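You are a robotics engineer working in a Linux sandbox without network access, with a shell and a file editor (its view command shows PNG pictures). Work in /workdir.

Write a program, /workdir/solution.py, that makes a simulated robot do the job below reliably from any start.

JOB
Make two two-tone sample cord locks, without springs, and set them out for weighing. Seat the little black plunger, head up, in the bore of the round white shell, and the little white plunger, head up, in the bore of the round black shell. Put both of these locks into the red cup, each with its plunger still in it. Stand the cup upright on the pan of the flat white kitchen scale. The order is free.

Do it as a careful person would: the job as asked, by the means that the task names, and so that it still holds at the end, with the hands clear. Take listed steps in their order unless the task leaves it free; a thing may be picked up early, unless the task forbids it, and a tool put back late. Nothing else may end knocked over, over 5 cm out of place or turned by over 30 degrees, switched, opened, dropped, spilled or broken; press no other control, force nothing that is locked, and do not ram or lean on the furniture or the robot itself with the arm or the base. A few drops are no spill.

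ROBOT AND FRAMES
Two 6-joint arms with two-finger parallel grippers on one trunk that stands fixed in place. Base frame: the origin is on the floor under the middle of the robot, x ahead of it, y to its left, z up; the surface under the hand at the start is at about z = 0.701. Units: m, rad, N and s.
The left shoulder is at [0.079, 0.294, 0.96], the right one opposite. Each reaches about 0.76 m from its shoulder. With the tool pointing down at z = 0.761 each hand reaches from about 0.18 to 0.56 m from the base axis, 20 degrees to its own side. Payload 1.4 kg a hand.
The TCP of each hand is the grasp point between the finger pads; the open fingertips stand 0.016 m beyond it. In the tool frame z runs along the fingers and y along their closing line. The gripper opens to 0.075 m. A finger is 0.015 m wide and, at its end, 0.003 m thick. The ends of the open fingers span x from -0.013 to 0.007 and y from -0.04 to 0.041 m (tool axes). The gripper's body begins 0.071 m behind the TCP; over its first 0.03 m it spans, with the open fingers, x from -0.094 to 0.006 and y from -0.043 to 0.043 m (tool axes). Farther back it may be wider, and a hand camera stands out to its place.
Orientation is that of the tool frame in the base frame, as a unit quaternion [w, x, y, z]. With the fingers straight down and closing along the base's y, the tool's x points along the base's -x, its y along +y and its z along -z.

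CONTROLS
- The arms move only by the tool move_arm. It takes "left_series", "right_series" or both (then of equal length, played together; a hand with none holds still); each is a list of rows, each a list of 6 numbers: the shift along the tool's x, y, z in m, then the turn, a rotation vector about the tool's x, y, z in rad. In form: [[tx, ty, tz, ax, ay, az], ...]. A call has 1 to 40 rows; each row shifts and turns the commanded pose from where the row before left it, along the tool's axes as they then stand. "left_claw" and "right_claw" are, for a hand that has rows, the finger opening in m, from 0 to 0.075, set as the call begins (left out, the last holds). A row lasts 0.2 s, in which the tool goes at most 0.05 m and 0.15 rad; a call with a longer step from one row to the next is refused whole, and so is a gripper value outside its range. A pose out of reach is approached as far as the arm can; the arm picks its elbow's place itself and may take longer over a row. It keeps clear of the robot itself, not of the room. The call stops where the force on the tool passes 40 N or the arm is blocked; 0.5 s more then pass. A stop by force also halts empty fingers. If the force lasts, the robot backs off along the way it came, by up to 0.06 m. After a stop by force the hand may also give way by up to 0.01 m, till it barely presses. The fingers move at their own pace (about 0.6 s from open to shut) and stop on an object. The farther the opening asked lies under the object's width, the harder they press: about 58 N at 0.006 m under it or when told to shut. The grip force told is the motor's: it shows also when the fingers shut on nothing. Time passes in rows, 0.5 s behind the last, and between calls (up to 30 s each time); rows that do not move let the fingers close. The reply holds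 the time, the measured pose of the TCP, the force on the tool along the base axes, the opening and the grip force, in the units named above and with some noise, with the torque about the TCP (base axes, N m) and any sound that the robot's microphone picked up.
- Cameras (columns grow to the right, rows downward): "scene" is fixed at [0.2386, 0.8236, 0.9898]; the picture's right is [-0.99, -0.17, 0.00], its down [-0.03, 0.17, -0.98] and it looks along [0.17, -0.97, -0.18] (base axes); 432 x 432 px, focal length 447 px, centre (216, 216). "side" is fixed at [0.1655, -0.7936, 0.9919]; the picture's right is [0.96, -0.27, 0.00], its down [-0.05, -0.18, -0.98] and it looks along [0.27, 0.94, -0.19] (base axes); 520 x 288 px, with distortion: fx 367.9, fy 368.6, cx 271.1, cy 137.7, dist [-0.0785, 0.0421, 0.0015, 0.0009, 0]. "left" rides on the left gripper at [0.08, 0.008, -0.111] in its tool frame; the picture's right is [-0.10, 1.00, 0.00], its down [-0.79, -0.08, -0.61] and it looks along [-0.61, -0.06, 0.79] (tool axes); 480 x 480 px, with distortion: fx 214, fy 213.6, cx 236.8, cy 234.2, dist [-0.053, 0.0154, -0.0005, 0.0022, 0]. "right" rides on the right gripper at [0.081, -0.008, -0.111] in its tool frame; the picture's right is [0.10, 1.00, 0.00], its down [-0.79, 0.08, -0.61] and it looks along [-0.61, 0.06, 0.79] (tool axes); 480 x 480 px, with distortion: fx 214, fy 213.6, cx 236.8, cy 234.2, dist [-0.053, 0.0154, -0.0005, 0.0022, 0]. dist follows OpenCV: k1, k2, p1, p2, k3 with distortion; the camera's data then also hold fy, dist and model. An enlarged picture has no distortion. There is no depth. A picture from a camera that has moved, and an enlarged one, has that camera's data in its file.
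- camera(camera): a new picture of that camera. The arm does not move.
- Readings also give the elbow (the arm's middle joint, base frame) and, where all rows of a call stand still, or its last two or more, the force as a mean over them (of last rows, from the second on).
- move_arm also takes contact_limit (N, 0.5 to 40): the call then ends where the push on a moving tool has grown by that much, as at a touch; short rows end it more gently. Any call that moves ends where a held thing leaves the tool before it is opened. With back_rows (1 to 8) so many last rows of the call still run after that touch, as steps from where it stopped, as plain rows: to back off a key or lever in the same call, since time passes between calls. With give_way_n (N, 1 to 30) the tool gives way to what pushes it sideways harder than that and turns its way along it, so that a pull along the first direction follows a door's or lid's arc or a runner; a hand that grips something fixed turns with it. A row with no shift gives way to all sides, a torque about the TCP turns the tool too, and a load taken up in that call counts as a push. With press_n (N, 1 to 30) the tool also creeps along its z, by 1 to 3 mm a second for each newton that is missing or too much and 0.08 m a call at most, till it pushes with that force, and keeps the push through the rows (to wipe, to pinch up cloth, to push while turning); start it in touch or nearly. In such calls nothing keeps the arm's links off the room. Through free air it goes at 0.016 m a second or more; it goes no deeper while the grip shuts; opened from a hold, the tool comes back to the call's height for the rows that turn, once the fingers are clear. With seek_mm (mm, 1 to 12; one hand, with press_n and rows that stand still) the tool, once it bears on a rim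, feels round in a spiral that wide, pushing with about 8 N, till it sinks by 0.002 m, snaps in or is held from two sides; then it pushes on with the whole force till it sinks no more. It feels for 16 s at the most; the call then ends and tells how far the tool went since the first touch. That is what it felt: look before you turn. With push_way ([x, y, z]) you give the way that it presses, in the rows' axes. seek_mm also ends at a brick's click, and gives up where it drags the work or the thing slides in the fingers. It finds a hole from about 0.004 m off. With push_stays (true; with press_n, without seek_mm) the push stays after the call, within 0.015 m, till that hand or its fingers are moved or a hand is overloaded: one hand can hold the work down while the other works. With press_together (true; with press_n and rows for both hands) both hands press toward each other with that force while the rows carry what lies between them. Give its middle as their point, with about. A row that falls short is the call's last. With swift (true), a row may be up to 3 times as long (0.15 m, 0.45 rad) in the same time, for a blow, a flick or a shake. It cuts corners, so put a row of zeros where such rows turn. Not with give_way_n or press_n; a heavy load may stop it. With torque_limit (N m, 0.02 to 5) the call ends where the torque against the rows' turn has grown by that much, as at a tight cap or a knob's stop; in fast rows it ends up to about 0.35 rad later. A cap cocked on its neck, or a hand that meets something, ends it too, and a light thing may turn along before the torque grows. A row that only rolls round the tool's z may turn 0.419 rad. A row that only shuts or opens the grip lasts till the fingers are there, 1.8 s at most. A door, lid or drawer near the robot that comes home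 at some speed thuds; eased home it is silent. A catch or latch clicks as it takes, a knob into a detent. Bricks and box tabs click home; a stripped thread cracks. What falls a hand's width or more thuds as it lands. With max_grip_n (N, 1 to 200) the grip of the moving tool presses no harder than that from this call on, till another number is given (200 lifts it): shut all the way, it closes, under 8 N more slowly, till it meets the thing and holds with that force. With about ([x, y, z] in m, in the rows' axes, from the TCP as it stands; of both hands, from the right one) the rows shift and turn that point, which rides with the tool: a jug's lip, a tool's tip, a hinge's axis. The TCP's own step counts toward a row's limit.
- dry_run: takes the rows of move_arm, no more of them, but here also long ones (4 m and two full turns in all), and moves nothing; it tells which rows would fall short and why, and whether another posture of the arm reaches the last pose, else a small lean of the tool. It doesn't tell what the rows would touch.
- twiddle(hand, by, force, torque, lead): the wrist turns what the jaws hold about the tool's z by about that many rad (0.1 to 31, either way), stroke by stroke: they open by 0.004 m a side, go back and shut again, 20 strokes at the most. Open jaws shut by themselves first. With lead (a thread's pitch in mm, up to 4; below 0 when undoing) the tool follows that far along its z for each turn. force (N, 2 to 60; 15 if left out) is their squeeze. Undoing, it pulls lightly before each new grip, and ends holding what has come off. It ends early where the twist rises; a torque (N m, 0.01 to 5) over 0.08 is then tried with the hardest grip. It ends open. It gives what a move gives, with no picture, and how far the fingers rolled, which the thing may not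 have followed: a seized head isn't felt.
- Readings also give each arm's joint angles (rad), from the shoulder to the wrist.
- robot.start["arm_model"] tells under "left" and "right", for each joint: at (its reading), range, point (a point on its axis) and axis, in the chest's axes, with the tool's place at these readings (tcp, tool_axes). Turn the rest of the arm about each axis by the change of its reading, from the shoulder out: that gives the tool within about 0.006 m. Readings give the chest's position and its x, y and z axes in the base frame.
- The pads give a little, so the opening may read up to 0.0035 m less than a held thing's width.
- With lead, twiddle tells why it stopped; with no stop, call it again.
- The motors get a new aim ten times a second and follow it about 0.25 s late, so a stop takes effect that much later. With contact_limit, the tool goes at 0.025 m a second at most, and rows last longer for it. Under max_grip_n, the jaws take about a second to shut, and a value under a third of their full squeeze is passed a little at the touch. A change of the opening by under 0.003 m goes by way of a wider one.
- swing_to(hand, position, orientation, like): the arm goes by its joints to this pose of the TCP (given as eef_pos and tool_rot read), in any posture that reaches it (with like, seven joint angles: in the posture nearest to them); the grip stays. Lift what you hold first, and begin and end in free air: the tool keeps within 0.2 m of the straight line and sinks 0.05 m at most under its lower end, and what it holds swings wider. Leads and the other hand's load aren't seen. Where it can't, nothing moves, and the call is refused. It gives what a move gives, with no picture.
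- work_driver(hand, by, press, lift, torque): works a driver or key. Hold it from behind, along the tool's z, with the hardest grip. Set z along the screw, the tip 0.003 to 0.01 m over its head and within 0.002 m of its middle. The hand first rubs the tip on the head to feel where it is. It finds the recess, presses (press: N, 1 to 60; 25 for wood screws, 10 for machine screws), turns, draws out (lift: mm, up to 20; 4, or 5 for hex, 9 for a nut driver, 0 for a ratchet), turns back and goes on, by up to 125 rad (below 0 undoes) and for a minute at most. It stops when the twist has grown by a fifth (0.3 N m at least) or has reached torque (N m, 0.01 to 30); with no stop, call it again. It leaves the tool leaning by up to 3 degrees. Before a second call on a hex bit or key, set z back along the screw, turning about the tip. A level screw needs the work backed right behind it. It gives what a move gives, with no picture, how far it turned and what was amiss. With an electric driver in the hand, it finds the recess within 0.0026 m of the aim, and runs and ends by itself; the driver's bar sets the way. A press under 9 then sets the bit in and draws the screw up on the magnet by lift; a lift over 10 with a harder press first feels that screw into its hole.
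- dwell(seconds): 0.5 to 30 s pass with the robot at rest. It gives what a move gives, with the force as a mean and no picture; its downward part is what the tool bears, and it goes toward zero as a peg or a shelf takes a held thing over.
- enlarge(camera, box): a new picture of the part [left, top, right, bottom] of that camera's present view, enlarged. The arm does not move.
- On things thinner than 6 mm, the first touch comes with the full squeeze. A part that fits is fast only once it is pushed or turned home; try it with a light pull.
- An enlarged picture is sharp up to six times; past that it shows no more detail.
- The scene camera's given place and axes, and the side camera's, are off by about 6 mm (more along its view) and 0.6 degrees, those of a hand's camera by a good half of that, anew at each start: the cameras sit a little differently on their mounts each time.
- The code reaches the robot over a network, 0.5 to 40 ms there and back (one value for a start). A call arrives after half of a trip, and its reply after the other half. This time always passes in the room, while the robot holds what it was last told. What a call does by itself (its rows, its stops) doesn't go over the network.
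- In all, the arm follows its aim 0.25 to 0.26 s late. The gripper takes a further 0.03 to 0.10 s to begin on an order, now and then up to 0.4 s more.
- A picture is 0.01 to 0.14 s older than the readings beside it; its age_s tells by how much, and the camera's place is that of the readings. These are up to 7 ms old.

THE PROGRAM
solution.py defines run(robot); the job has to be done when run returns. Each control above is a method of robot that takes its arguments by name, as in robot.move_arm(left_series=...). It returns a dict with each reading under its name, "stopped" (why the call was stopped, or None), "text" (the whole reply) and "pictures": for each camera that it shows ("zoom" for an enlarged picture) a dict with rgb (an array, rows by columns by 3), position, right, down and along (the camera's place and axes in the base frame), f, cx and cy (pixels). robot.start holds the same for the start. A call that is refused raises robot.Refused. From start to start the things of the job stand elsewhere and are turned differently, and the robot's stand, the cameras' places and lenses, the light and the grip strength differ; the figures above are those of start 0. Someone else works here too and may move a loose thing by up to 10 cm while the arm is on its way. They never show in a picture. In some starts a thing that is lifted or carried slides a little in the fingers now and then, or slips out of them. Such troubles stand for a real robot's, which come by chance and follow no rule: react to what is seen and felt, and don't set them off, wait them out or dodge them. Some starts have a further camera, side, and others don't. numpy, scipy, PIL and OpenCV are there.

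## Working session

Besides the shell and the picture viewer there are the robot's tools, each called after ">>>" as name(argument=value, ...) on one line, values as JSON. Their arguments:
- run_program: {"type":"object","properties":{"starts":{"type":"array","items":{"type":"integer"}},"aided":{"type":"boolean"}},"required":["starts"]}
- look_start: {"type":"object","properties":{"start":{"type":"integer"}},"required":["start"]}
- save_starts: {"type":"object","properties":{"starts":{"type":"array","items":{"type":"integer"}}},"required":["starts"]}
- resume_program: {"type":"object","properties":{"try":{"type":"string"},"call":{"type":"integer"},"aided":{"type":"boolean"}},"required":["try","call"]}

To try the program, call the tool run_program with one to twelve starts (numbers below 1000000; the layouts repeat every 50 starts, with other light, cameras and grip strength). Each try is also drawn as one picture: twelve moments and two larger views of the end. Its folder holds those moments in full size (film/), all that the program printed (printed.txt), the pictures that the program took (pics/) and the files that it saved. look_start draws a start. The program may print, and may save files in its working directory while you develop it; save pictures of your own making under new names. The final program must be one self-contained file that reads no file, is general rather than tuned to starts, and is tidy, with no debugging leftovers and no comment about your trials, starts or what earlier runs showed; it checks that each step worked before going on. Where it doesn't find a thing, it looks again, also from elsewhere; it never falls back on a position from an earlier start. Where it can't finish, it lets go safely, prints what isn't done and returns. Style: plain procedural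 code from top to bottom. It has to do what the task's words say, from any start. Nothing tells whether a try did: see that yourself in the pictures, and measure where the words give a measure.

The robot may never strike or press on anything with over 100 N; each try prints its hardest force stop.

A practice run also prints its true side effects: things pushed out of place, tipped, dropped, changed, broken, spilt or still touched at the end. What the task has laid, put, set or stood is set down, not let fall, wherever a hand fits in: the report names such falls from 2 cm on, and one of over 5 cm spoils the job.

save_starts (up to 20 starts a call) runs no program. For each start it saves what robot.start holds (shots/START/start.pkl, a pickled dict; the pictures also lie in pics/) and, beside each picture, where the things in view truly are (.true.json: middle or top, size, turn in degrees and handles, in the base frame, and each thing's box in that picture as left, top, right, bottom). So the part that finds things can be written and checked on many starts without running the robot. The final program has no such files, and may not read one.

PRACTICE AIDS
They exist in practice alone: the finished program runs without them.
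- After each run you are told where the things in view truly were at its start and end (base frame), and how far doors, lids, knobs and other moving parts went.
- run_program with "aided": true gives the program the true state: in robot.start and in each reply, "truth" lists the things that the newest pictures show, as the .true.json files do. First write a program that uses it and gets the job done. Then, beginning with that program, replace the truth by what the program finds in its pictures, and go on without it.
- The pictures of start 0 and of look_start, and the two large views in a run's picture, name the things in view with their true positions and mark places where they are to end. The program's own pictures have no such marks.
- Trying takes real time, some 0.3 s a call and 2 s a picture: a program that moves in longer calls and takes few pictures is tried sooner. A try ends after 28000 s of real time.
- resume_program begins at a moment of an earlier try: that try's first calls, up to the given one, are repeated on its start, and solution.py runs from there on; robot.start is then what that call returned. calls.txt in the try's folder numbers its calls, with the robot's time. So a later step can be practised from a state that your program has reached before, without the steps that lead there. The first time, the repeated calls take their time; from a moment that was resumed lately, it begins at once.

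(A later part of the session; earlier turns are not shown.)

```bash
cd /workdir/dev; cat src/55_measure.py src/60_plan.py src/65_search.py
```

```text
# ---------------------------------------------------------------- measuring things from near by

def samples(picture, at):
    """Brightness at those of these pixels that are in sight."""
    at = at[in_sight(picture, at)]
    return ndimage.map_coordinates(edge_channels(picture)[..., 0], at.T[::-1], order=1) if len(at) else np.zeros(1)


def tone_at(picture, inside, middle):
    """Whether the thing that has these points is black or white, against the ground round its middle."""
    around = ring(middle, unit(middle), 0.017, np.arange(0, 6.28, 0.1), UP)[0]
    ground = np.percentile(samples(picture, pixels(picture, around)), 70)
    return "black" if np.median(samples(picture, pixels(picture, inside))) < 0.45 * ground else "white"


def measure_head(picture, middle, axis):
    """How far from a shell's middle the head of the plunger in it stands, and how well that fits."""
    limb = outline_in_picture(picture, shell_outline(middle, axis))[0]
    on_limb = hull_mask(picture, limb, 3) & ~ndimage.binary_erosion(hull_mask(picture, limb, 0), iterations=3)
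    inner = {**picture, "open": picture["open"] & ~on_limb}
    inner.pop("field", None)
    outline = lambda v: [ring(middle + v[0] * leaned(axis, v[1:]), axis, HEAD, np.linspace(1.2, 2 * np.pi - 1.2, 60), -middle),
                         ring(middle + BALL_ABOVE * leaned(axis, v[1:]), axis, BORE, np.linspace(-1.0, 1.0, 20), -middle)]
    fits = [fit_outline(inner, outline, [height, 0, 0], [0.003, 0.06, 0.06], (8, 5, 3, 2)) for height in SEATED + np.arange(0, 0.007, 0.0015)]
    values, share = max(fits, key=lambda fit: fit[1])
    trace("lock %.1f %.2f" % (1000 * values[0], share), picture, shell_outline(middle, axis) + outline(values))
    return values[0], share


def measure_shell(picture, guess, up, reach):
    """A shell near a guess: its middle, its axis, its tone, and how far out the head of a plunger in it stands."""
    axis = up @ picture["axes"]
    middle, share = find_outline(picture, lambda place: shell_outline(place, axis), in_camera(picture, guess), reach)
    if share < 0.55:
        trace("no shell %.2f" % share, picture, shell_outline(middle, axis))
        return None
    tone = tone_at(picture, ring(middle, unit(middle), 0.8 * BALL, np.linspace(-2, 2, 40), -axis)[0], middle)
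    top = ring(middle + SEATED * axis, axis, 0.003, np.linspace(-1.5, 1.5, 20), middle)[0]
    filled = in_sight(picture, pixels(picture, top)).all() and tone != tone_at(picture, top, middle)
    part = {"kind": "shell", "tone": tone, "place": in_room(picture, middle), "up": up, "head": None, "share": share}
    if filled:
        part["head"], part["share"] = measure_head(picture, middle, axis)
    else:
        outline = lambda v: shell_outline(v[:3], leaned(axis, v[3:]), True)
        values, part["share"] = fit_outline(picture, outline, np.r_[middle, 0, 0], [0.01] * 3 + [0.07] * 2)
        part.update(place=in_room(picture, values[:3]), up=picture["axes"] @ leaned(axis, values[3:]))
        trace("%s %.2f" % (tone, part["share"]), picture, outline(values))
    return part


def measure_plunger(picture, guess, up, reach):
    """A plunger near a guess: its middle, its axis and its tone."""
    axis = up @ picture["axes"]
    middle, _ = find_outline(picture, lambda place: plunger_outline(place, axis), in_camera(picture, guess), reach)
    outline = lambda v: plunger_outline(v[:3], leaned(axis, v[3:]))
    values, share = fit_outline(picture, outline, np.r_[middle, 0, 0], [0.01] * 3 + [0.07] * 2)
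    tone = tone_at(picture, ring(values[:3], unit(middle), 0.003, np.arange(0, 6.28, 0.2), axis)[0], middle)
    trace("%s %.2f" % (tone, share), picture, outline(values))
    if share < 0.55:
        return None
    return {"kind": "plunger", "tone": tone, "place": in_room(picture, values[:3]), "up": picture["axes"] @ leaned(axis, values[3:]), "share": share}


def colourless(picture, middle):
    """Whether the thing at this place is black, grey or white."""
    at = pixels(picture, ring(middle, unit(middle), 0.003, np.arange(0, 6.28, 0.2), UP)[0])
    across, down = np.clip(np.round(at).astype(int), 0, 479).T
    _, warmth, redness = np.median(shades(np.log(picture["rgb"][down, across] + 8.0)), axis=1)
    return abs(warmth) < 0.27 and abs(redness) < 0.2


def look_at(job, arm, place):
    eye, axes = camera_pose(arm)
    return hide_held(arm, close_up(job, arm, (place - eye) @ axes))


def examine(job, arm, place):
    """Takes a close look at a blob, and tells which part it is."""
    picture = look_at(job, arm, place)
    part = measure_shell(picture, place, UP, 0.007) or measure_plunger(picture, place, UP, 0.005)
    if part and colourless(picture, in_camera(picture, part["place"])):
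        return part | {"near": arm["hand"] if np.linalg.norm(part["place"] - picture["eye"]) < 0.28 else None}
    return None


def look_again(job, arm, part, reach=0.006):
    """Measures a part anew where it was just seen."""
    measure = measure_shell if part["kind"] == "shell" else measure_plunger
    found = measure(look_at(job, arm, part["place"]), part["place"], part["up"], reach)
    if found is None or found["tone"] != part["tone"]:
        return False
    part.update(found)
    return True


def measure_held(job, arm):
    """Measures anew where a held part sits between the fingers and, of a plunger, how it leans."""
    held = arm["held"]
    picture = close_up(job, arm, tool_to_camera(arm, held["middle"]))
    shape = plunger_outline if held["name"][0] == "plunger" else shell_outline
    axis = lambda lean: turn([0, lean, 0]) @ held["axis"]
    outline = lambda v: shape(tool_to_camera(arm, v[:3]), axis(v[3]) @ arm["eye_axes"])
    guess, fits = tool_to_camera(arm, held["middle"]), []
    for shift in [np.zeros(2)] + best_shifts(picture, outline(np.r_[held["middle"], 0.0]), 40, 3):
        start = arm["eye"] + arm["eye_axes"] @ ray(picture, pixels(picture, guess) + shift) * guess[2]
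        fits.append(fit_outline(picture, outline, np.r_[start, 0.0], [0.001, 0.001, 0.001, 0.07], (5, 4, 3, 2, 2)))
    values, share = max(fits, key=lambda fit: fit[1] - 20 * np.linalg.norm(fit[0][:3] - held["middle"]))
    trace("held %.2f" % share, picture, outline(values))
    log(job, "  held", held["middle"] * 1000, values * [1000, 1000, 1000, 57], share)
    if share > 0.55:
        held.update(middle=values[:3], axis=axis(values[3]))
    return share > 0.55


def measure_cup(job, arm, guess):
    """The middle of the cup's rim and its axis, or None."""
    eye, axes = camera_pose(arm)
    middle, axis = (guess - eye) @ axes, UP @ axes
    size = int(np.clip(3.2 * CUP * arm["lens"]["f"] * np.linalg.norm(middle) / middle[2] ** 2, 80, 400))
    picture = hide_held(arm, close_up(job, arm, middle, size))
    rim = lambda place, axis: [ring(place, axis, CUP, np.linspace(0, 2 * np.pi, 200, endpoint=False), -place)]
    middle, _ = find_outline(picture, lambda place: rim(place, axis), middle, 0.012, (1.0, 0.96, 1.04, 0.92, 1.08))
    outline = lambda v: rim(v[:3], leaned(axis, v[3:]))
    values, share = fit_outline(picture, outline, np.r_[middle, 0, 0], [0.01] * 3 + [0.05] * 2, (14, 10, 6, 4, 3, 2))
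    trace("cup %.2f" % share, picture, outline(values))
    return {"place": in_room(picture, values[:3]), "up": axes @ leaned(axis, values[3:]), "share": share} if share > 0.35 else None


def shells_in_cup(picture, floor, up):
    """The tones of the shells that show on the cup's floor, and whether something else lies there."""
    cell = 0.0005
    offsets = cell * np.stack(np.mgrid[-70:71, -70:71], axis=-1)
    first = unit(np.cross(up, [1.0, 0.0, 0.0]))
    at = pixels(picture, in_camera(picture, floor + offsets @ [first, np.cross(up, first)])).astype(np.float32)
    red, green, _ = np.moveaxis(cv2.remap(cv2.blur(picture["rgb"], (3, 3)), at[..., 0], at[..., 1], cv2.INTER_LINEAR) + 3.0, -1, 0)
    distance = np.linalg.norm(offsets, axis=2)
    middle = distance < 0.024
    ground_red, ground_green = np.median(red[middle]), np.median(green[middle])
    masks = {"white": (green > 1.3 * ground_green) & (red < 1.5 * green),
             "black": (red < 0.4 * ground_red) | ((red < 0.8 * ground_red) & (red < 1.4 * green))}
    rest = (masks["white"] | masks["black"]) & (distance < 0.028)
    band = np.float32((distance > 0.0058) & (distance < 0.008))[50:91, 50:91]
    tones = []
    for tone, mask in masks.items():
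        score = cv2.filter2D(np.float32(mask), -1, band / band.sum()) * (distance < 0.027)
        spot = np.unravel_index(score.argmax(), score.shape)
        log(JOB[0], "  in cup", tone, float(score[spot]), offsets[spot] * 1000)
        if score[spot] > 0.55:
            tones.append(tone)
            rest &= np.linalg.norm(offsets - offsets[spot], axis=2) > 0.0125
    log(JOB[0], "  rest", rest.sum() * cell ** 2 * 1e6)
    return tones, rest.sum() * cell ** 2 > 6e-5


# ---------------------------------------------------------------- choosing stances and ways

# The hand as balls (x, y, z, radius) in the tool's frame; a finger's y counts from its pad.
FINGER_BALLS = np.array([[0.0, 0.002, 0.01, 0.007], [-0.008, 0.003, -0.008, 0.014], [-0.005, 0.01, -0.03, 0.013],
                         [-0.035, 0.008, -0.033, 0.015], [-0.004, 0.018, -0.048, 0.013], [-0.04, 0.018, -0.05, 0.013],
                         [-0.08, 0.018, -0.052, 0.013]])
BODY_BALLS = np.array([[-0.008, 0.03, -0.08, 0.015], [-0.045, 0.03, -0.08, 0.015], [-0.08, 0.03, -0.08, 0.015],
                       [-0.03, 0.0, -0.135, 0.048], [0.05, 0.0, -0.13, 0.012], [0.094, 0.004, -0.127, 0.016]])
HOVER, HIGH = 0.04, 0.09  # heights from which the hand looks at a thing; the second clears all that stands on the table
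BEAM_FRONT, BEAM_TOP = 0.158, 0.868  # the robot's own cross beam


def hand_balls(opening):
    half = np.vstack([FINGER_BALLS + [0, opening / 2, 0, 0], BODY_BALLS])
    return np.vstack([half, half * [1, -1, 1, 1]])


def held_balls(held):
    if held is None:
        return np.zeros((0, 4))
    if held["name"] != "cup":
        return np.array([[*held["middle"], BALL]])
    rings = [ring(held["middle"] - depth * held["axis"], held["axis"], radius, np.arange(0, 6.2, 0.52), held["middle"])[0]
             for depth, radius in ((0.008, CUP - 0.008), (0.032, CUP - 0.011), (CUP_HEIGHT - 0.008, CUP - 0.014))]
    return np.column_stack([np.vstack(rings), np.full(36, 0.008)])


def obstacles(job, *skip):
    """What stands on the table, as upright cylinders (x, y, radius, height), but for the named things."""
    things = [job["bowls"], job["box"]]
    things += [[[*part["place"][:2], 0.011, 0.02]] for name, part in job["parts"].items() if name not in skip]
    if job["cup"] is not None and "cup" not in skip:
        things.append([[*job["cup"]["place"][:2], CUP + 0.002, CUP_HEIGHT]])
    if job["scale"] is not None and "scale" not in skip:
        for along in np.linspace(-0.07, 0.07, 4):
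            things += [[[*(job["scale"]["middle"] + turn([0, 0, job["scale"]["yaw"]]) @ [along, across, 0])[:2], 0.045, SCALE_HEIGHT + 0.002]]
                       for across in (-0.045, 0.0, 0.045)]
    return np.vstack(things)


def clearance(place, axes, balls, things):
    """How far the hand is from the things and the table, and how far from the robot's beam."""
    middles, radii = place + balls[:, :3] @ axes.T, balls[:, 3]
    aside = np.linalg.norm(middles[:, None, :2] - things[:, :2], axis=2) - things[:, 2]
    above = middles[:, 2:] - TABLE - things[:, 3]
    gaps = np.hypot(np.maximum(aside, 0), np.maximum(above, 0)) + np.minimum(np.maximum(aside, above), 0) - radii[:, None]
    table = (middles[:, 2] - TABLE - radii)[balls[:, 2] < -0.04].min()
    beam = np.hypot(np.maximum(middles[:, 0] - BEAM_FRONT, 0), np.maximum(middles[:, 2] - BEAM_TOP, 0)) - radii
    return min(gaps.min(initial=1.0), table), beam.min()


def bearing(arm, place):
    away = place - arm["points"][0]
    return np.arctan2(away[1], away[0])


def hovering(target, rise=HOVER):
    """The stance over a target from which the camera sees the target past the fingers."""
    return shifted(target, rise * UP + (0.026 - 0.4 * rise) * heading(target[3]))


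def stance_cost(arm, target, balls, things, rise=HIGH):
    """How awkward a stance is: near other things, near the arm's limits, or turned far from the arm's plane."""
    place, axes = stance_pose(target)
    room, beam = clearance(place, axes, balls, things)
    if room < 0.004 or beam < 0.003:
        return np.inf
    q = inverse(arm, place, axes, margin=0.08)
    if q is None or inverse(arm, *stance_pose(hovering(target, rise)), q) is None:
        return np.inf
    crowded = 4 * max(0, 1 - room / 0.03) ** 2 + 4 * max(0, 1 - beam / 0.035) ** 2
    return crowded + 5 * max(0, 1.6 - q[2]) ** 2 + 3 * max(0, q[2] - 2.4) ** 2 + 0.4 * wrap(target[3] - bearing(arm, place)) ** 2


def cheapest(choices):
    return min(choices, key=lambda choice: choice[0])


def yaws_at(arm, point):
    return bearing(arm, point) + np.arange(-1.8, 1.81, 0.15)


def best_of(arm, targets, things, rise=HIGH):
    """The least awkward of some stances, as (cost, stance)."""
    balls = hand_balls(0.03)
    return cheapest((stance_cost(arm, target, balls, things, rise), target) for target in targets)


def best_stance(arm, point, tilt, things):
    return best_of(arm, [np.r_[point, yaw, tilt, 0.0] for yaw in yaws_at(arm, point)], things)


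def free_spot(job, arms, radius, near, *skip):
    """A place on the bare mat, away from other things, that these arms reach with ease."""
    things, places = obstacles(job, *skip), GRID[::5, ::5].reshape(-1, 2)
    bare = (ndimage.distance_transform_edt(job["bare"]) * CELL)[::5, ::5].ravel() - radius
    gaps = (np.linalg.norm(places[:, None] - things[:, :2], axis=2) - things[:, 2] - 0.6 * things[:, 3]).min(axis=1) - radius
    cost = 4 * np.maximum(0, 1 - bare / 0.025) ** 2 + 4 * np.maximum(0, 1 - gaps / 0.05) ** 2
    cost += (np.maximum(0, 0.33 + 1.5 * radius - places[:, 0]) / 0.05) ** 2 + np.linalg.norm(places - near[:2], axis=1)
    for arm in arms:
        cost += ((np.linalg.norm(places - arm["points"][0][:2], axis=1) - 0.35) / 0.1) ** 2
    return np.r_[places[cost.argmin()], TABLE]


def travel(job, arm, target, *skip, **options):
    """Takes the hand to a stance by the lowest way that is clear; an empty hand goes high."""
    here, things = stance(arm), obstacles(job, *skip)
    balls = np.vstack([hand_balls(max(arm["opening"], options.get("claw", 0.0))), held_balls(arm["held"])])
    needed = np.min([(0.028, 0.02), clearance(*stance_pose(here), balls, things), clearance(*stance_pose(target), balls, things)], axis=0) - 0.003
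    lowest = 0.0 if arm["held"] or np.linalg.norm((target - here)[:3]) < 0.08 else 0.1
    for height in np.arange(lowest, 0.21, 0.02):
        ends = [np.r_[end[:2], max(end[2], TABLE + height), end[3:]] for end in (here, target)]
        middle = (ends[0] + ends[1]) / 2
        for via in ([], [np.r_[max(middle[0], 0.35), middle[1:]]]):
            path = glide(arm, [ends[0], *via, ends[1], target])
            if path is not None and all(np.all(clearance(*forward(arm, q)[:2], balls, things) >= needed) for q in path):
                return follow(job, arm, path, **options)
    log(job, "NO WAY", here, target)
    return False


def swing(job, arm, target, **options):
    """Lifts the empty hand and takes it by its joints to a stance high over the table."""
    here = stance(arm)
    for out in (0.0, 0.04, 0.08):
        lift = glide(arm, [np.r_[here[:2] - out * heading(bearing(arm, here[:3]))[:2], max(here[2], TABLE + 0.17), here[3:]]])
        if lift is not None:
            break
    path = lift or [arm["q"]]
    return follow(job, arm, path + sweep(arm, path[-1], inverse(arm, *stance_pose(target))), **options)


def park(job, arm):
    side = np.sign(arm["points"][0][1])
    if not arm["parked"]:
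        arm["parked"] = swing(job, arm, np.array([0.3, 0.4 * side, 0.95, 0.3 * side, 0.0, 0.0]))


def take_turn(job, arm):
    """Gets the other arm out of the way."""
    for other in job["arms"]:
        if other is not arm:
            park(job, other)


# ---------------------------------------------------------------- searching

# Stances from which a hand looks over the table: x, y toward its own side, z, yaw toward its own side, tilt.
OUTLOOKS = [(0.33, 0.14, 0.91, 0.0, 0.0), (0.46, 0.15, 0.91, 0.0, 0.5)]
FURTHER_OUTLOOKS = [(0.4, 0.0, 0.86, -0.5, 0.1), (0.33, 0.22, 0.85, -1.2, 0.1), (0.5, 0.05, 0.88, -0.4, 0.45), (0.42, 0.3, 0.88, 0.2, 0.1)]


def on_other_thing(job, place):
    things = obstacles(job, *job["parts"])
    return np.any(np.linalg.norm(things[:, :2] - place[:2], axis=1) < things[:, 2] - 0.012)


def note_obstacles(job, picture, near=False):
    """Notes the bowl, the box and the bare mat; what a near picture shows of them replaces what was known."""
    job["bare"] |= bare_mat(picture)
    box = [[*place, 0.012, BOX_HEIGHT] for place in spot_box(picture)]
    if near and box:
        cells = tuple(np.round((job["box"][:, :2] - CORNER) / CELL).astype(int).T)
        job["box"] = job["box"][~(top_view(picture, 0.0)[1] & top_view(picture, BOX_HEIGHT)[1])[cells]]
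    job["box"] = np.vstack([job["box"]] + box)
    score, middle, _ = spot_bowl(picture)
    if score > 0.4:
        others = job["bowls"][np.linalg.norm(job["bowls"][:, :2] - middle, axis=1) > 0.07 * near]
        job["bowls"] = np.vstack([others, [*middle, BOWL + 0.003, BOWL_HEIGHT]])
    log(job, " bowl ", score, job["bowls"][:, :2].tolist(), len(job["box"]))


def note_scale(job, picture, least=0.25):
    score, middle, yaw = spot_scale(picture)
    log(job, "  scale", score, middle, yaw)
    if score > least:
        job["scale"] = {"score": score, "middle": middle, "yaw": yaw}
    return score > least


def note_cup(job, arm, picture):
    for _, guess in spot_cups(picture)[:2]:
        cup = measure_cup(job, arm, guess)
        log(job, "cup", guess * 1000, cup and (cup["place"] * 1000, cup["up"] * 57, round(cup["share"], 2)))
        if cup and abs(cup["place"][2] - guess[2]) < 0.04:
            job["cup"] = cup
            return True
    return False


def note_parts(job, arm, picture, wanted, near=None):
    """Looks for the wanted parts among the blobs of a wide picture, and returns those that it finds."""
    blobs = [(clearness, place) for tone in {tone for _, tone in wanted} for clearness, place in small_blobs(picture, tone)
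             if clearness > 0.5 and not on_other_thing(job, place) and np.linalg.norm(place - picture["eye"]) < 0.5]
    if near is not None:
        blobs = [(clearness + 3 * (np.linalg.norm(place - near) < 0.04), place) for clearness, place in blobs if np.linalg.norm(place - near) < 0.16]
    found, tried = {}, []
    for _, place in sorted(blobs, key=lambda blob: -blob[0]):
        if len(tried) >= 3 + len(wanted) or all(name in found for name in wanted):
            break
        if any(np.linalg.norm(place - other) < 0.008 for other in tried):
            continue
        tried.append(place)
        part = examine(job, arm, place)
        log(job, "  blob", (place * 1000).round(), part and (part["kind"], part["tone"], (part["place"] * 1000).round(), round(float(part["share"]), 2), part.get("head")))
        if part and (part["kind"], part["tone"]) in wanted:
            found.setdefault((part["kind"], part["tone"]), part)
    job["parts"].update(found)
    return found


def look_over(job, arm, outlook):
    side = np.sign(arm["points"][0][1])
    x, y, z, yaw, tilt = outlook
    take_turn(job, arm)
    swing(job, arm, np.array([x, y * side, z, yaw * side, tilt, 0.0]), claw=0.075)
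    return wide_view(job, arm)


def survey(job):
    """Looks over the whole table with both hands."""
    for arm in job["arms"][::-1]:
        for outlook in OUTLOOKS:
            picture = look_over(job, arm, outlook)
            note_obstacles(job, picture)
            note_scale(job, picture, job["scale"]["score"] if job["scale"] else 0.25)
            note_cup(job, arm, picture)
            wanted = [name for name in PARTS if name not in job["parts"]]
            if wanted:
                note_parts(job, arm, picture, wanted)


def search(job, name):
    """Looks for a part, the cup or the scale from one outlook after the other."""
    log(job, "SEARCH", name)
    for outlooks in (OUTLOOKS, FURTHER_OUTLOOKS):
        for arm in sorted(job["arms"], key=lambda arm: arm["parked"]):
            for outlook in outlooks:
                picture = look_over(job, arm, outlook)
                if name == "scale" and note_scale(job, picture) or name == "cup" and note_cup(job, arm, picture):
                    return True
                if name in PARTS and note_parts(job, arm, picture, [name]):
                    return True
    return False


def known(job, name):
    """Whether a thing's place is known, after a search if need be."""
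    return (name in job["parts"] if name in PARTS else job[name] is not None) or search(job, name)
```

```bash
cd /workdir/dev; cat src/70_parts.py src/75_cup.py
```

```text
# ---------------------------------------------------------------- handling the small parts

STANDS = {"plunger": PEG_HEIGHT / 2, "shell": BALL_BELOW}  # a part's middle over the ground
GRIP_AT = {"plunger": 0.002, "shell": -0.002}  # the fingertips over its middle
WIDTH = {"plunger": 2 * PEG, "shell": 2 * BALL}
OPENING, GRIP = 0.03, 15
TILTS = (-0.3, -0.1, 0.1, 0.3, 0.5, 0.7)
STEEP_TILTS = (-0.2, -0.1, 0.0, 0.1, 0.2, 0.3)  # with the fingers near plumb, the soft arm pushes straight down


def state(part):
    """Whether a part is bare or, of a shell with a plunger in it, whether that stands proud or is seated."""
    if part.get("head") is None:
        return "bare"
    return "seated" if part["head"] < SEATED + 0.0022 and part["share"] > 0.45 else "proud"


def grip_point(kind, place):
    return np.r_[place[:2], TABLE + STANDS[kind] + GRIP_AT[kind]]


def part_stance(job, arm, name, tilt):
    held = [arm["held"]["name"]] if arm["held"] else []
    return best_stance(arm, grip_point(name[0], job["parts"][name]["place"]), tilt, obstacles(job, name, *held))


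def easiest(job, cost_of, tilts=TILTS):
    """The arm and the tilt for which something costs least, as (cost, arm, tilt)."""
    return cheapest((cost_of(arm, tilt) + 0.2 * arm["parked"], arm, tilt) for arm in job["arms"] for tilt in tilts)


def held_place(arm):
    place, axes = pose(arm)
    return place + axes @ arm["held"]["middle"]


def carrying(arm, target, goal, up=UP):
    """The stance, turned like a target as nearly as may be, in which the held thing stands upright with its middle at a goal."""
    axes = tool_axes(*target[3:])
    axes = turn(np.cross(axes @ arm["held"]["axis"], up)) @ axes
    return stance_of(goal - axes @ arm["held"]["middle"], axes)


def still_held(job, arm):
    """Whether the hand still holds its part; if not, the part is taken to lie under it."""
    if arm["held"] is None:
        return False
    name = arm["held"]["name"]
    job["parts"][name]["place"] = np.r_[held_place(arm)[:2], TABLE + STANDS[name[0]]]
    if arm["opening"] < 0.6 * WIDTH[name[0]]:
        log(job, "LOST", name, arm["opening"], held_place(arm))
        truth(job, arm)
        job["parts"][name]["near"] = None
        arm["held"] = None
    return arm["held"] is not None


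def lift(job, arm, height, **options):
    return go(job, arm, shifted(stance(arm), height * UP), stride=0.015, **options)


def look_round(job, arm, picture):
    """Notes anew what a near picture shows of the things that are in the hand's way."""
    note_obstacles(job, picture, near=True)
    if job["cup"] is not None and np.linalg.norm((job["cup"]["place"] - picture["eye"])[:2]) < 0.25:
        note_cup(job, arm, picture)


def come_over(job, arm, name, tilt):
    """Brings the hand over a part and finds the part from there. Returns the stance for working at it, or None."""
    take_turn(job, arm)
    skip, claw = ([arm["held"]["name"]], {}) if arm["held"] else ([], {"claw": OPENING})
    rise = HOVER if job["parts"][name]["near"] == arm["hand"] else HIGH
    for _ in range(5):
        before = job["parts"][name]["place"]
        cost, target = part_stance(job, arm, name, tilt)
        log(job, "over", arm["hand"], name, rise, cost, target)
        if cost == np.inf or not travel(job, arm, hovering(target, rise), *skip, **claw) or skip and not still_held(job, arm):
            return None
        if not skip and not arm["measured"]:
            measure_hand(job, arm)
        if rise == HIGH or not look_again(job, arm, job["parts"][name], 0.012):
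            picture = wide_view(job, arm)
            if not note_parts(job, arm, picture, [name], before):
                if rise == HIGH:
                    del job["parts"][name]
                    return None
                rise = HIGH
                continue
            look_round(job, arm, picture)
        shift = (job["parts"][name]["place"] - before) * [1, 1, 0]
        if rise == HOVER and np.linalg.norm(shift) < 0.02:
            return shifted(target, shift)
        rise = HOVER
    return None


def steer(job, arm, part, target, height, slack):
    """Steers the open fingertips by sight to a height over a part's middle."""
    for step in range(9):
        goal = part["place"] + height * part["up"]
        miss = (goal - stance(arm)[:3]) @ tool_axes(target[3])
        log(job, "  miss", miss * 1000, part["up"] * 57, part["share"])
        if np.all(np.abs(miss) < np.array(slack) * (1 + 0.12 * step)):
            return True
        far = np.linalg.norm(miss) > 0.02
        if not (go(job, arm, np.r_[goal + 0.008 * far * UP, target[3:]], stride=0.015) and look_again(job, arm, part, 0.008)):
            break
    return False


def grip(job, arm, width):
    """Shuts the fingers on something of this width; on anything else they open again."""
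    opening = shut_fingers(job, arm, GRIP)
    log(job, "  grip", opening * 1000)
    if -0.0035 < opening - width < 0.001:
        return True
    open_fingers(job, arm, OPENING)
    return False


def pick_up(job, arm, name, tilt):
    """Picks a part up, if it still is as it was thought to be."""
    expected = state(job["parts"][name])
    target = come_over(job, arm, name, tilt)
    if target is None or not arm["measured"] or state(job["parts"][name]) != expected:
        return False
    part = dict(job["parts"][name])
    if not (steer(job, arm, part, target, GRIP_AT[name[0]], (0.0016, 0.002, 0.0011)) and grip(job, arm, WIDTH[name[0]])):
        lift(job, arm, HOVER)
        return False
    place, axes = pose(arm)
    arm["held"] = {"name": name, "middle": (part["place"] - place) @ axes * [1, 0, 1], "axis": part["up"] @ axes}
    if name[0] == "plunger":
        arm["held"]["axis"] = unit(arm["held"]["axis"] * [1, 0, 1])
    lift(job, arm, 0.025)
    truth(job, arm, "lifted")
    return still_held(job, arm) and measure_held(job, arm)


def touch_down(job, arm):
    """Lowers the held thing until it bears on the ground."""
    for _ in range(4):
        before = stance(arm)[2]
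        press_down(job, arm, UP, 2, 6)
        log(job, "  sank", 1000 * (before - stance(arm)[2]), held_place(arm) * 1000)
        if before - stance(arm)[2] < 0.006:
            break


def set_down(job, arm, spot):
    """Stands the held part on the mat."""
    name = arm["held"]["name"]
    tilt = np.arctan2(-arm["held"]["axis"][0], -arm["held"]["axis"][2])
    _, target = best_stance(arm, grip_point(name[0], spot), tilt, obstacles(job, name))
    target = carrying(arm, target, spot + STANDS[name[0]] * UP)
    log(job, "set down", name, target)
    travel(job, arm, shifted(target, 0.025 * UP), name)
    if still_held(job, arm):
        lift(job, arm, -0.01)
        touch_down(job, arm)
        truth(job, arm, "down")
        job["parts"][name]["near"] = arm["hand"]
        still_held(job, arm)
    open_fingers(job, arm, OPENING)
    lift(job, arm, HOVER)
    truth(job, arm, "set")


def free_hands(job):
    """Stands what a hand still holds on a free spot."""
    for arm in job["arms"]:
        if still_held(job, arm):
            set_down(job, arm, free_spot(job, [arm], BALL, held_place(arm), arm["held"]["name"]))


def shift_part(job, name):
    """Stands a part where both arms reach it with ease."""
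    spot = free_spot(job, job["arms"], BALL, job["parts"][name]["place"], name)
    there = lambda arm, tilt: best_stance(arm, grip_point(name[0], spot), tilt, obstacles(job, name))[0]
    cost, arm, tilt = easiest(job, lambda arm, tilt: part_stance(job, arm, name, tilt)[0] + there(arm, tilt) + 2 * tilt ** 2)
    log(job, "SHIFT", name, spot, cost, arm["hand"], tilt)
    job["patience"] += 2
    if pick_up(job, arm, name, tilt):
        set_down(job, arm, spot)


def follow_shell(job, arm, shell, reach):
    """Measures the place of a shell that the held plunger partly hides."""
    picture = look_at(job, arm, shell["place"])
    axis = shell["up"] @ picture["axes"]
    middle, share = find_outline(picture, lambda place: shell_outline(place, axis, True), in_camera(picture, shell["place"]), reach, (1.0,))
    trace("follow %.2f" % share, picture, shell_outline(middle, axis, True))
    if share > 0.5:
        shell["place"] = in_room(picture, middle)
    return share > 0.5


def enter_bore(job, arm, shell, target):
    """Steers the held plunger over a shell's bore and wiggles it in."""
    over = lambda gap: shell["place"] + (BALL_ABOVE + gap + PEG_HEIGHT / 2) * shell["up"]
    at = lambda gap: carrying(arm, target, over(gap), shell["up"])
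    miss = lambda: (held_place(arm) - over(0.0)) @ turn(np.cross(UP, shell["up"])) @ tool_axes(target[3])
    go(job, arm, at(0.014), stride=0.015)
    if not (still_held(job, arm) and measure_held(job, arm) and look_again(job, arm, shell) and state(shell) == "bare"):
        return False
    for step in range(8):
        go(job, arm, *[at(0.011)] * (step > 0), at(0.002), stride=0.005)
        if not (still_held(job, arm) and follow_shell(job, arm, shell, 0.006)):
            return False
        log(job, "  bore miss", miss() * 1000)
        if np.linalg.norm(miss()[:2]) < 0.0011 + 0.0001 * step:
            break
    else:
        return False
    log(job, "  OVER", step, (miss() * 1000).round(1), rel(job, arm, target[3]))
    for _ in range(3):
        start, end = stance(arm), shifted(stance(arm), over(-0.0115) - held_place(arm))
        wiggle = [0.0015 * min(1, max(0, step - 2) / 3) * heading(target[3] + step * np.pi / 2) for step in range(1, 10)] + [np.zeros(3)]
        go(job, arm, *[shifted(start + (end - start) * (step + 1) / 10, aside) for step, aside in enumerate(wiggle)], free=False)
        seen = still_held(job, arm) and follow_shell(job, arm, shell, 0.008)
        log(job, "  IN", seen, arm["held"] and (miss() * 1000).round(1), rel(job, arm, target[3]))
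        let_off(job, arm)
        if not seen or np.linalg.norm(miss()[:2]) > 0.0045:
            break
        if miss()[2] > 0.006 and np.linalg.norm(miss()[:2]) < 0.003:
            return True
    return False


def inspect(job, arm, name, target):
    """Looks at a lock from behind, where it shows how far its plunger stands out."""
    lock = job["parts"][name]
    lift(job, arm, 0.012)
    for back in (0.03, 0.015, 0.0):
        view = np.r_[lock["place"] + 0.028 * UP - back * heading(target[3]), target[3:]]
        if min(clearance(*stance_pose(view), hand_balls(OPENING), obstacles(job, name))) > 0.008:
            break
    go(job, arm, view, claw=OPENING)
    if not (look_again(job, arm, lock, 0.012) or note_parts(job, arm, wide_view(job, arm), [name], lock["place"])):
        lock["near"] = None
    log(job, "  HEAD", state(job["parts"][name]), job["parts"][name]["head"], job["parts"][name]["share"], rel(job, arm, target[3]))


def seat_plunger(job, tone):
    """Puts the plunger of the other tone into the shell of this one."""
    shell, plunger = ("shell", tone), ("plunger", OTHER[tone])
    costs = lambda arm, tilt: [part_stance(job, arm, name, tilt)[0] for name in (shell, plunger)]
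    cost, arm, tilt = easiest(job, lambda arm, tilt: np.dot(costs(arm, tilt), [1.0, 0.5]) + 12 * tilt ** 2, STEEP_TILTS)
    log(job, "SEAT", tone, cost, arm["hand"], tilt)
    if cost > job["patience"]:
        middle = free_spot(job, job["arms"], BALL, job["parts"][shell]["place"], shell)
        return shift_part(job, max((shell, plunger), key=lambda name: np.linalg.norm((job["parts"][name]["place"] - middle)[:2])))
    if job["parts"][shell]["near"] != arm["hand"]:
        if come_over(job, arm, shell, tilt) is None or state(job["parts"][shell]) != "bare":
            return
    if not pick_up(job, arm, plunger, tilt):
        return
    for _ in range(4):
        target = come_over(job, arm, shell, tilt)
        if target is None:
            return
        if enter_bore(job, arm, job["parts"][shell], target):
            open_fingers(job, arm, OPENING)
            del job["parts"][plunger]
            return inspect(job, arm, shell, target)
        lift(job, arm, 0.025)
        if not still_held(job, arm):
            return


def push_home(job, name):
    """Pushes a plunger that stands proud down in its shell with the shut fingertips."""
    cost, arm, tilt = easiest(job, lambda arm, tilt: part_stance(job, arm, name, tilt)[0] + 12 * tilt ** 2, STEEP_TILTS)
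    log(job, "PUSH", name, cost, arm["hand"], tilt)
    if cost > job["patience"] + 2:
        return shift_part(job, name)
    target = come_over(job, arm, name, tilt)
    if target is None or state(job["parts"][name]) == "bare":
        return
    lock = job["parts"][name]
    if steer(job, arm, lock, target, 0.025, (0.002, 0.0015, 0.003)):
        at = lambda height: np.r_[lock["place"] + height * lock["up"], target[3:]]
        go(job, arm, at(0.025), at(0.017), stride=0.003, claw=0.003)
        go(job, arm, at(0.012), stride=0.002, free=False)
        bear_down(job, arm, lock["up"], 10)
        log(job, "  pushed", (1000 * (stance(arm)[:3] - lock["place"]) @ tool_axes(target[3])).round(1), rel(job, arm, target[3]))
        let_off(job, arm)
    inspect(job, arm, name, target)


# ---------------------------------------------------------------- filling and moving the cup

CUP_FLOOR = 0.002
CUP_SPOTS = ((0.012, 0.55), (-0.011, 0.27))  # how far beyond the cup's middle each lock goes, and the tilt that fits there
CUP_REACH = 0.046  # how deep under the rim the fingers can take a lock's middle
PINCH_DEPTH, PINCH_ROLL = 0.017, 0.16


def filling_stance(job, arm, name):
    """The stance in which a lock stands in the cup, across from the lock that is already there."""
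    others = [spot for tone, spot in job["filled"].items() if tone != name[1]]
    ahead, tilt = CUP_SPOTS[len(others)]
    floor = np.r_[job["cup"]["place"][:2], TABLE + CUP_HEIGHT - CUP_REACH + GRIP_AT["shell"]]
    yaws = [yaw for yaw in yaws_at(arm, floor) if all(np.linalg.norm(ahead * heading(yaw) - spot) > 0.0215 for spot in others)]
    targets = [np.r_[floor + ahead * heading(yaw), yaw, tilt, 0.0] for yaw in yaws]
    return best_of(arm, targets, obstacles(job, "cup", name)) if targets else (np.inf, None)


def find_cup(job, arm):
    """Finds the cup from near by, and tells how far it is from where it was thought to be."""
    before = job["cup"]["place"]
    cup = measure_cup(job, arm, before)
    if cup is not None and cup["share"] > 0.6:
        job["cup"] = cup
    elif not note_cup(job, arm, wide_view(job, arm)):
        log(job, "NO CUP")
        job["cup"] = None
        return np.inf
    log(job, "  cup", job["cup"]["place"] * 1000, job["cup"]["up"] * 57, job["cup"]["share"])
    return np.linalg.norm((job["cup"]["place"] - before)[:2])


def put_in_cup(job, tone):
    """Lowers a lock into the cup as far as the fingers fit, and lets it go there."""
    name = ("shell", tone)
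    ahead, tilt = CUP_SPOTS[len(job["filled"])]
    cost, arm, tilt = easiest(job, lambda arm, tilt: 0.5 * part_stance(job, arm, name, tilt)[0] + filling_stance(job, arm, name)[0], [tilt])
    log(job, "FILL", tone, cost, arm["hand"], tilt)
    if cost > job["patience"] + 1:
        if min(filling_stance(job, arm, name)[0] for arm in job["arms"]) < job["patience"]:
            return shift_part(job, name)
        job["patience"] += 2
        return move_cup(job, free_spot(job, job["arms"], CUP, job["cup"]["place"], "cup"))
    if not pick_up(job, arm, name, tilt):
        return
    for _ in range(3):
        _, target = filling_stance(job, arm, name)
        if target is None or not travel(job, arm, shifted(target, (CUP_REACH + 0.03) * UP), name) or not still_held(job, arm):
            return
        moved = find_cup(job, arm)
        if moved == np.inf:
            return
        if moved < 0.02:
            break
    spot = ahead * heading(target[3])
    at = lambda depth: carrying(arm, target, job["cup"]["place"] + spot - depth * job["cup"]["up"], job["cup"]["up"])
    go(job, arm, at(-0.018), at(0.012), stride=0.015)
    if not still_held(job, arm) or find_cup(job, arm) > 0.01:
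        return lift(job, arm, HOVER)
    go(job, arm, at(0.022), at(CUP_REACH), stride=0.008)
    log(job, "  depth", (1000 * (job["cup"]["place"] + spot - held_place(arm)) @ tool_axes(target[3])).round(1))
    truth(job, arm, "low")
    open_fingers(job, arm, WIDTH["shell"] + 0.005)
    lift(job, arm, CUP_HEIGHT + 0.015)
    truth(job, arm, "out")
    job["filled"][tone] = spot
    del job["parts"][name]


def peering_stance(job, arm, point):
    """A stance from which the hand's camera looks steeply down on a point."""
    choices = []
    for slant in (0.0, 0.1, 0.2, 0.3):
        for spin in np.arange(-1.8, 1.81, 0.3):
            axes = tool_axes(bearing(arm, point), slant) @ turn([0, 0, spin])
            target = stance_of(point - axes @ (arm["eye"] + [0, 0, 0.24]), axes)
            choices.append((stance_cost(arm, target, hand_balls(OPENING), obstacles(job), 0.0) + 20 * slant ** 2, target))
    return cheapest(choices)


def look_into_cup(job):
    """Notes which locks are in the cup, if a camera can get over it."""
    floor = lambda: job["cup"]["place"] - (CUP_HEIGHT - CUP_FLOOR - BALL_BELOW) * job["cup"]["up"]
    for _ in range(3):
        cost, arm, _ = easiest(job, lambda arm, _: peering_stance(job, arm, floor())[0], [None])
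        if cost == np.inf:
            return
        take_turn(job, arm)
        log(job, "PEER", cost, arm["hand"])
        travel(job, arm, peering_stance(job, arm, floor())[1], claw=OPENING)
        moved = find_cup(job, arm)
        if moved == np.inf:
            return
        if moved < 0.035:
            picture = close_up(job, arm, (floor() - camera_pose(arm)[0]) @ camera_pose(arm)[1], 110)
            trace("peer", picture, shell_outline(in_camera(picture, floor()), UP))
            truth(job, arm, "peer")
            tones, job["loose"] = shells_in_cup(picture, floor(), job["cup"]["up"])
            job["filled"] = {tone: job["filled"].get(tone, np.full(3, np.inf)) for tone in tones}
            return


def pan_middle(job):
    return job["scale"]["middle"] + 0.018 * heading(job["scale"]["yaw"])


def ground_under(job, place):
    """The height of the scale's top if a place is over the scale, else that of the table."""
    inside = job["scale"] and np.all(np.abs((place - job["scale"]["middle"]) @ turn([0, 0, job["scale"]["yaw"]]))[:2] < [SCALE_LENGTH / 2, SCALE_WIDTH / 2])
    return TABLE + SCALE_HEIGHT * bool(inside)


def pinch_stance(place, yaw, tilt, side):
    """The stance in which the fingers hold the side wall of a cup whose rim's middle is at a place."""
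    wall = side * (CUP - PINCH_DEPTH * np.tan(PINCH_ROLL) - 0.001) * heading(yaw + np.pi / 2)
    return np.r_[place + wall + 0.008 * np.sin(tilt) * heading(yaw) - PINCH_DEPTH * UP, yaw, tilt, -side * PINCH_ROLL]


def plan_cup_move(job, spot, arms):
    """The arm and the two stances for taking the cup to a spot, as (cost, arm, first, second)."""
    things = [obstacles(job, "cup"), obstacles(job, "cup", "scale")]
    rims = [np.r_[place[:2], ground_under(job, place) + CUP_HEIGHT] for place in (job["cup"]["place"], spot)]
    choices = []
    for arm in arms:
        for tilt in (0.3, 0.5, 0.65, 0.75, 0.85, 0.92):
            for side in (-1, 1):
                ends = [best_of(arm, [pinch_stance(rim, yaw, tilt, side) for yaw in yaws_at(arm, rim)[4:-4]], near, HOVER) for rim, near in zip(rims, things)]
                choices.append((ends[0][0] + ends[1][0] + 2 * tilt ** 2, arm, ends[0][1], ends[1][1]))
    return cheapest(choices)


def holds_cup(job, arm):
    """Whether the hand's camera sees red where the wall of the held cup should be."""
    picture, held = wide_view(job, arm), arm["held"]
    rings = [ring(held["middle"] - depth * held["axis"], held["axis"], CUP - 0.16 * depth, np.linspace(-0.5, 0.5, 9), arm["eye"] - held["middle"])[0]
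             for depth in (0.012, 0.018, 0.024)]
    across, down = np.clip(np.round(pixels(picture, tool_to_camera(arm, np.vstack(rings)))).astype(int), 0, 479).T
    red = (shades(np.log(picture["rgb"][down, across] + 4.0))[2] > 0.4).mean()
    trace("holds %.2f" % red, picture, [(tool_to_camera(arm, points), points) for points in rings])
    log(job, "  holds", float(red))
    job["cup"]["place"] = held_place(arm)
    return red > 0.6


def pinch_cup(job, arm, target):
    """Takes the cup by its side wall."""
    pinch = lambda: pinch_stance(job["cup"]["place"], *target[3:5], -np.sign(target[5]))
    if not travel(job, arm, hovering(target, HIGH), claw=OPENING) or find_cup(job, arm) > 0.035:
        return False
    if not go(job, arm, shifted(pinch(), 0.06 * UP)) or find_cup(job, arm) > 0.012:
        return False
    go(job, arm, shifted(pinch(), 0.035 * UP), pinch(), stride=0.012)
    log(job, "  pinch miss", (1000 * (pinch() - stance(arm))[:3] @ tool_axes(target[3])).round(1))
    middle = job["cup"]["place"] + tool_axes(target[3])[:, 1] * ((stance(arm) - pinch())[:3] @ tool_axes(target[3])[:, 1])
    shut_fingers(job, arm, GRIP)
    log(job, "  pinched", arm["opening"] * 1000)
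    place, axes = pose(arm)
    arm["held"] = {"name": "cup", "middle": (middle - place) @ axes, "axis": job["cup"]["up"] @ axes}
    truth(job, arm, "pinched")
    return True


def move_cup(job, spot, arms=None):
    """Stands the cup on a spot, and looks at it there."""
    cost, arm, first, second = plan_cup_move(job, spot, arms or job["arms"])
    log(job, "MOVE CUP", spot, cost, arm["hand"], first, second)
    if cost == np.inf:
        return
    take_turn(job, arm)
    if not pinch_cup(job, arm, first):
        return
    rim = np.r_[spot[:2], ground_under(job, spot) + CUP_HEIGHT]
    lift(job, arm, 0.028 + max(0.0, ground_under(job, spot) - ground_under(job, job["cup"]["place"])))
    truth(job, arm, "cup lifted")
    if holds_cup(job, arm):
        travel(job, arm, carrying(arm, second, rim + 0.028 * UP), "cup")
        truth(job, arm, "cup over")
    if holds_cup(job, arm):
        lift(job, arm, -0.01)
        touch_down(job, arm)
        truth(job, arm, "cup down")
        job["cup"]["place"] = held_place(arm)
    open_fingers(job, arm, OPENING)
    here = stance(arm)
    go(job, arm, shifted(here, 0.035 * UP - 0.012 * heading(here[3])), shifted(here, HIGH * UP - 0.04 * heading(here[3])), stride=0.015)
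    truth(job, arm, "cup set")
    find_cup(job, arm)


def cup_to_scale(job):
    """Finds the scale from near by and stands the cup on its pan. Tells whether the cup is seen to stand there."""
    def spot(arm):
        away = (pan_middle(job) - arm["points"][0]) * [1, 1, 0]
        return pan_middle(job) - unit(away) * np.clip(np.linalg.norm(away) - 0.6, 0.0, 0.015)

    cost, arm, _, second = cheapest(plan_cup_move(job, spot(arm), [arm]) for arm in job["arms"])
    log(job, "SCALE", cost, arm["hand"], second)
    if cost == np.inf:
        move_cup(job, free_spot(job, job["arms"], CUP, job["cup"]["place"], "cup"))
        return False
    take_turn(job, arm)
    travel(job, arm, shifted(second, HIGH * UP - 0.04 * heading(second[3])), claw=0.075)
    picture = wide_view(job, arm)
    note_obstacles(job, picture, near=True)
    if not note_scale(job, picture):
        job["scale"] = None
        return False
    move_cup(job, spot(arm), [arm])
    if job["cup"] is None:
        return False
    open_fingers(job, arm, 0.075)
    note_scale(job, wide_view(job, arm))
    off = (job["cup"]["place"] - CUP_HEIGHT * job["cup"]["up"] - pan_middle(job)) @ turn([0, 0, job["scale"]["yaw"]])
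    log(job, "  OFF", (off * 1000).round(), job["cup"]["up"] * 57)
    return np.abs(off[:2]).max() < 0.04 and job["cup"]["up"][2] > 0.97
```

```bash
cd /workdir/dev; cat src/80_run.py; cat lib.py; cat t22.py; cat t24.py; cat t25.py; cat tr.py; cat lg.sh; cat none.py
```

```text
# ---------------------------------------------------------------- the job

def start_job(robot):
    job = {"robot": robot, "reply": robot.start, "arms": [make_arm(robot.start, hand) for hand in HANDS],
           "parts": {}, "cup": None, "scale": None,
           "bowls": np.zeros((0, 4)), "box": np.zeros((0, 4)), "bare": np.zeros(GRID.shape[:2], bool),
           "filled": {},  # the locks in the cup, by their shells' tones, and where in it they stand
           "loose": False, "weighed": False,
           "patience": 0}  # how awkward a stance may be before things are shifted to make it easier
    for arm in job["arms"]:
        mount_camera(arm, robot.start["pictures"][arm["hand"]])
    return job


def make_lock(job, tone):
    """Takes the lock with the shell of this tone, step by step, from wherever it has got to into the cup."""
    shell, plunger = ("shell", tone), ("plunger", OTHER[tone])
    job["patience"] = 1.5
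    for _ in range(16):
        free_hands(job)
        if tone in job["filled"] or not known(job, shell):
            return
        if state(job["parts"][shell]) == "bare":
            if not known(job, plunger):
                return
            seat_plunger(job, tone)
            continue
        job["parts"].pop(plunger, None)
        if state(job["parts"][shell]) == "proud":
            push_home(job, shell)
        elif known(job, "cup"):
            put_in_cup(job, tone)
        else:
            return


def do_job(job):
    survey(job)
    for _ in range(2):
        for tone in OTHER:
            make_lock(job, tone)
        free_hands(job)
        if known(job, "cup"):
            look_into_cup(job)
        if len(job["filled"]) == 2:
            break
    for _ in range(5):
        if not job["weighed"] and known(job, "cup") and known(job, "scale"):
            job["weighed"] = cup_to_scale(job)


def run(robot):
    job = start_job(robot)
    try:
        do_job(job)
    except robot.Refused as refusal:
        print("The robot refused a move:", refusal)
    finally: dump()  # DBG
    for arm in job["arms"]:
        if arm["held"]:
            touch_down(job, arm)
            open_fingers(job, arm, OPENING)
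        park(job, arm)
    for tone in OTHER:
        if tone not in job["filled"]:
            print(f"Not done: the lock with the {tone} shell is not in the cup.")
    if job["loose"]:
        print("Not done: a plunger seems to lie loose in the cup.")
    if not job["weighed"]:
        print("Not done: the cup is not seen to stand on the scale's pan.")
import pickle,glob,time,sys,os
for f in sorted(glob.glob('/workdir/dev/src/[1-8]*.py')): exec(open(f).read())
np.set_printoptions(linewidth=200,suppress=True,precision=2)
def draw(z,curves,w=100,k=2,hidden=None,gamma=1.0,at0=None):
    at,_=outline_in_picture(z,curves);c=(at.mean(0) if at0 is None else np.array(at0)).round().astype(int).clip(0,479)
    a=cv2.copyMakeBorder(z['rgb'][...,::-1],w,w,w,w,0)[c[1]:c[1]+2*w,c[0]:c[0]+2*w]
    a=(255*(a/255.)**gamma).astype(np.uint8)
    a=cv2.resize(a,None,fx=k,fy=k,interpolation=cv2.INTER_CUBIC)
    if hidden is not None: at=at[~hidden(at)]
    for p in at[::2]: cv2.circle(a,tuple(np.round((p-c+w+0.5)*k-0.5).astype(int)),0,(0,0,255),-1)
    return a
def sheet(ims,cols,name='view/a.png'):
    ims=list(ims)
    while len(ims)%cols: ims.append(ims[0]*0)
    cv2.imwrite(name,np.vstack([np.hstack(ims[i:i+cols]) for i in range(0,len(ims),cols)]))
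exec(open('/workdir/dev/lib.py').read())
import json
def load(f):
    d=json.load(open(f+'.json'));p={k:np.array(v) if isinstance(v,list) else v for k,v in d.items()}
    p['rgb']=cv2.imread(f+'.png')[...,::-1].copy();p['eye']=p['position'];p['axes']=camera_axes(p);p['open']=np.ones((480,480),bool);p['open'][292:]=False
    return p
if __name__=='__main__':
  R=sys.argv[1];ims=[]
  for j in sorted(glob.glob(R+'/pics/*zoom.json')):
    p=load(j[:-5])
    if p['f']<260:
        b=spot_box(p);print(j[-13:],p['eye'],len(b),b.min(0) if len(b) else '',b.max(0) if len(b) else '')
        ims.append(p['rgb'][...,::-1])
        if len(ims)==6:break
  sheet(ims,3)
exec(open('/workdir/dev/lib.py').read())
import re,json
from scipy.optimize import least_squares
L=pickle.load(open('dev/layouts.pkl','rb'))
def data(run,s):
    T=pickle.load(open(f'runs/{run}_start{s}/trace.pkl','rb'));st=pickle.load(open(f'shots/{s}/start.pkl','rb'))
    arms={h:make_arm(st,h) for h in HANDS}
    for a in arms.values(): mount_camera(a,st['pictures'][a['hand']])
    tr={n:[np.array(t['centre']) for t in L[s] if t['name']==m] for n,m in dict(plunger='cord lock plunger',shell='cord lock shell',cup='red cup for rejects').items()}
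    out=[]
    for line in open(f'runs/{run}_start{s}/log.txt'):
        if 'EYE' in line: pass
        i=int(line.split('#')[1].split()[0]);nums=lambda x:np.array([float(v) for v in re.findall(r'-?\d+\.?\d*',x)])
        m=re.search(r"blob.*'(shell|plunger)', '\w+', array\(\[(.*?)\]\), ([\d.]+)",line);c=re.search(r" cup \[.*?\] \(array\(\[(.*?)\]\), array\(\[(.*?)\]\), np.float64\(([\d.]+)",line)
        if m and float(m[3])>0.75: kind,P,up=m[1],nums(m[2])/1000,None
        elif c and float(c[3])>0.6: kind,P,up=('cup',nums(c[1])/1000,unit(nums(c[2])))
        else: continue
        p=T[i]['picture'];best=None
        for h,a in arms.items():
            R=p['axes']@a['eye_axes'].T;q=inverse(a,p['eye']-R@a['eye'],R,margin=0)
            lens=abs(np.linalg.norm(R[:,1]*UP))
            if q is not None and (best is None or lens<best[0]): best=(lens,h,q)
        if best is None: continue
        X=min(tr[kind],key=lambda t:np.linalg.norm(t-P)).copy();X[2]={'cup':0.766,'shell':0.7092,'plunger':0.7086}[kind]
        if np.linalg.norm(X-P)<0.07: out.append((best[1],best[2],kind,in_camera(p,P),None if up is None else up@p['axes'],X))
    return arms,out
def resid(a,obs,d):
    r=[]
    for h,q,kind,c,up,X in obs:
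        p,R,_=forward(a,q+d);e=(p+R@(a['eye']+a['eye_axes']@c)-X)
        v=R@a['eye_axes']@unit(c);e=e-(0.6 if kind=='plunger' else 0.3)*v*(v@e)
        r.append(np.r_[e*1000,(R@a['eye_axes']@up)[:2]*57*3 if up is not None else [0,0]])
    return np.array(r)
if __name__=='__main__':
  for s in range(8):
    arms,obs=data('036',s)
    for h,a in arms.items():
        o=[x for x in obs if x[0]==h]
        if len(o)<3: continue
        d=least_squares(lambda d:np.r_[resid(a,o,d).ravel()/3,d*57/2],np.zeros(6),loss='soft_l1').x
        f=lambda d:np.sqrt((resid(a,o,d)**2).mean(0)).round(1)
        print(s,h[0],len(o),sum(x[2]=='cup' for x in o),'d',(d*57).round(1),'before',f(0*d),'after',f(d))
exec(open('/workdir/dev/t22.py').read().split("if __name__")[0])
ims=[]
for s in range(8):
  n=0
  for j in sorted(glob.glob(f'runs/036_start{s}/pics/*zoom.json')):
    p=load(j[:-5])
    if p['f']<260:
        n+=1
        if n in(2,4):
            c,seen=top_view(p,SCALE_HEIGHT);im=np.exp(c).clip(0,255).astype(np.uint8)[...,::-1].copy()
            im=cv2.resize(im[190:370,210:390],None,fx=2,fy=2)[:300];cv2.putText(im,f'{s} {n}',(3,14),0,0.5,(0,200,0),1);ims.append(im)
        if n==4:break
sheet(ims,4)
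# tr.py rundir [first [last [halfwidth]]]
import sys,pickle,cv2,numpy as np
T=pickle.load(open(sys.argv[1]+'/trace.pkl','rb'))
a=sys.argv[2:]
idx=[int(x) for x in a[0].split(',')] if a and ',' in a[0] else range(len(T))[int(a[0]) if a else 0:int(a[1]) if len(a)>1 else None]
w=int(a[2]) if len(a)>2 else 130;S=int(a[3]) if len(a)>3 else 260
ims=[]
for i in idx:
    t=T[i];at=t['at'];c=(at.mean(0) if len(at) else np.array([240,240])).round().astype(int).clip(0,479)
    im=cv2.copyMakeBorder(t['picture']['rgb'][...,::-1],w,w,w,w,0)[c[1]:c[1]+2*w,c[0]:c[0]+2*w]
    k=S/(2*w);im=cv2.resize((255*(im/255.)**0.7).astype(np.uint8),(S,S),interpolation=cv2.INTER_CUBIC if k>1 else cv2.INTER_AREA)
    for p in at[::2]: cv2.circle(im,tuple(np.round((p-c+w+0.5)*k-0.5).astype(int)),0,(0,0,255),-1)
    cv2.putText(im,f"{i} {t['kind']}",(3,14),0,0.45,(0,200,0),1);ims.append(im)
cols=min(1600//S,len(ims))
while len(ims)%cols: ims.append(ims[0]*0)
cv2.imwrite('view/a.png',np.vstack([np.hstack(ims[i:i+cols]) for i in range(0,len(ims),cols)]));print(len(T))
#!/bin/sh
# lg.sh rundir [pattern to keep]
grep -v "blob\| bowl \|[0-9] cup \[" $1/log.txt | grep "${2:-.}" | sed 's/  */ /g; s/, /,/g; s/\[ /[/g; s/ \]/]/g; s/np.float64//g; s/array//g' | cut -c1-${W:-190}
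```

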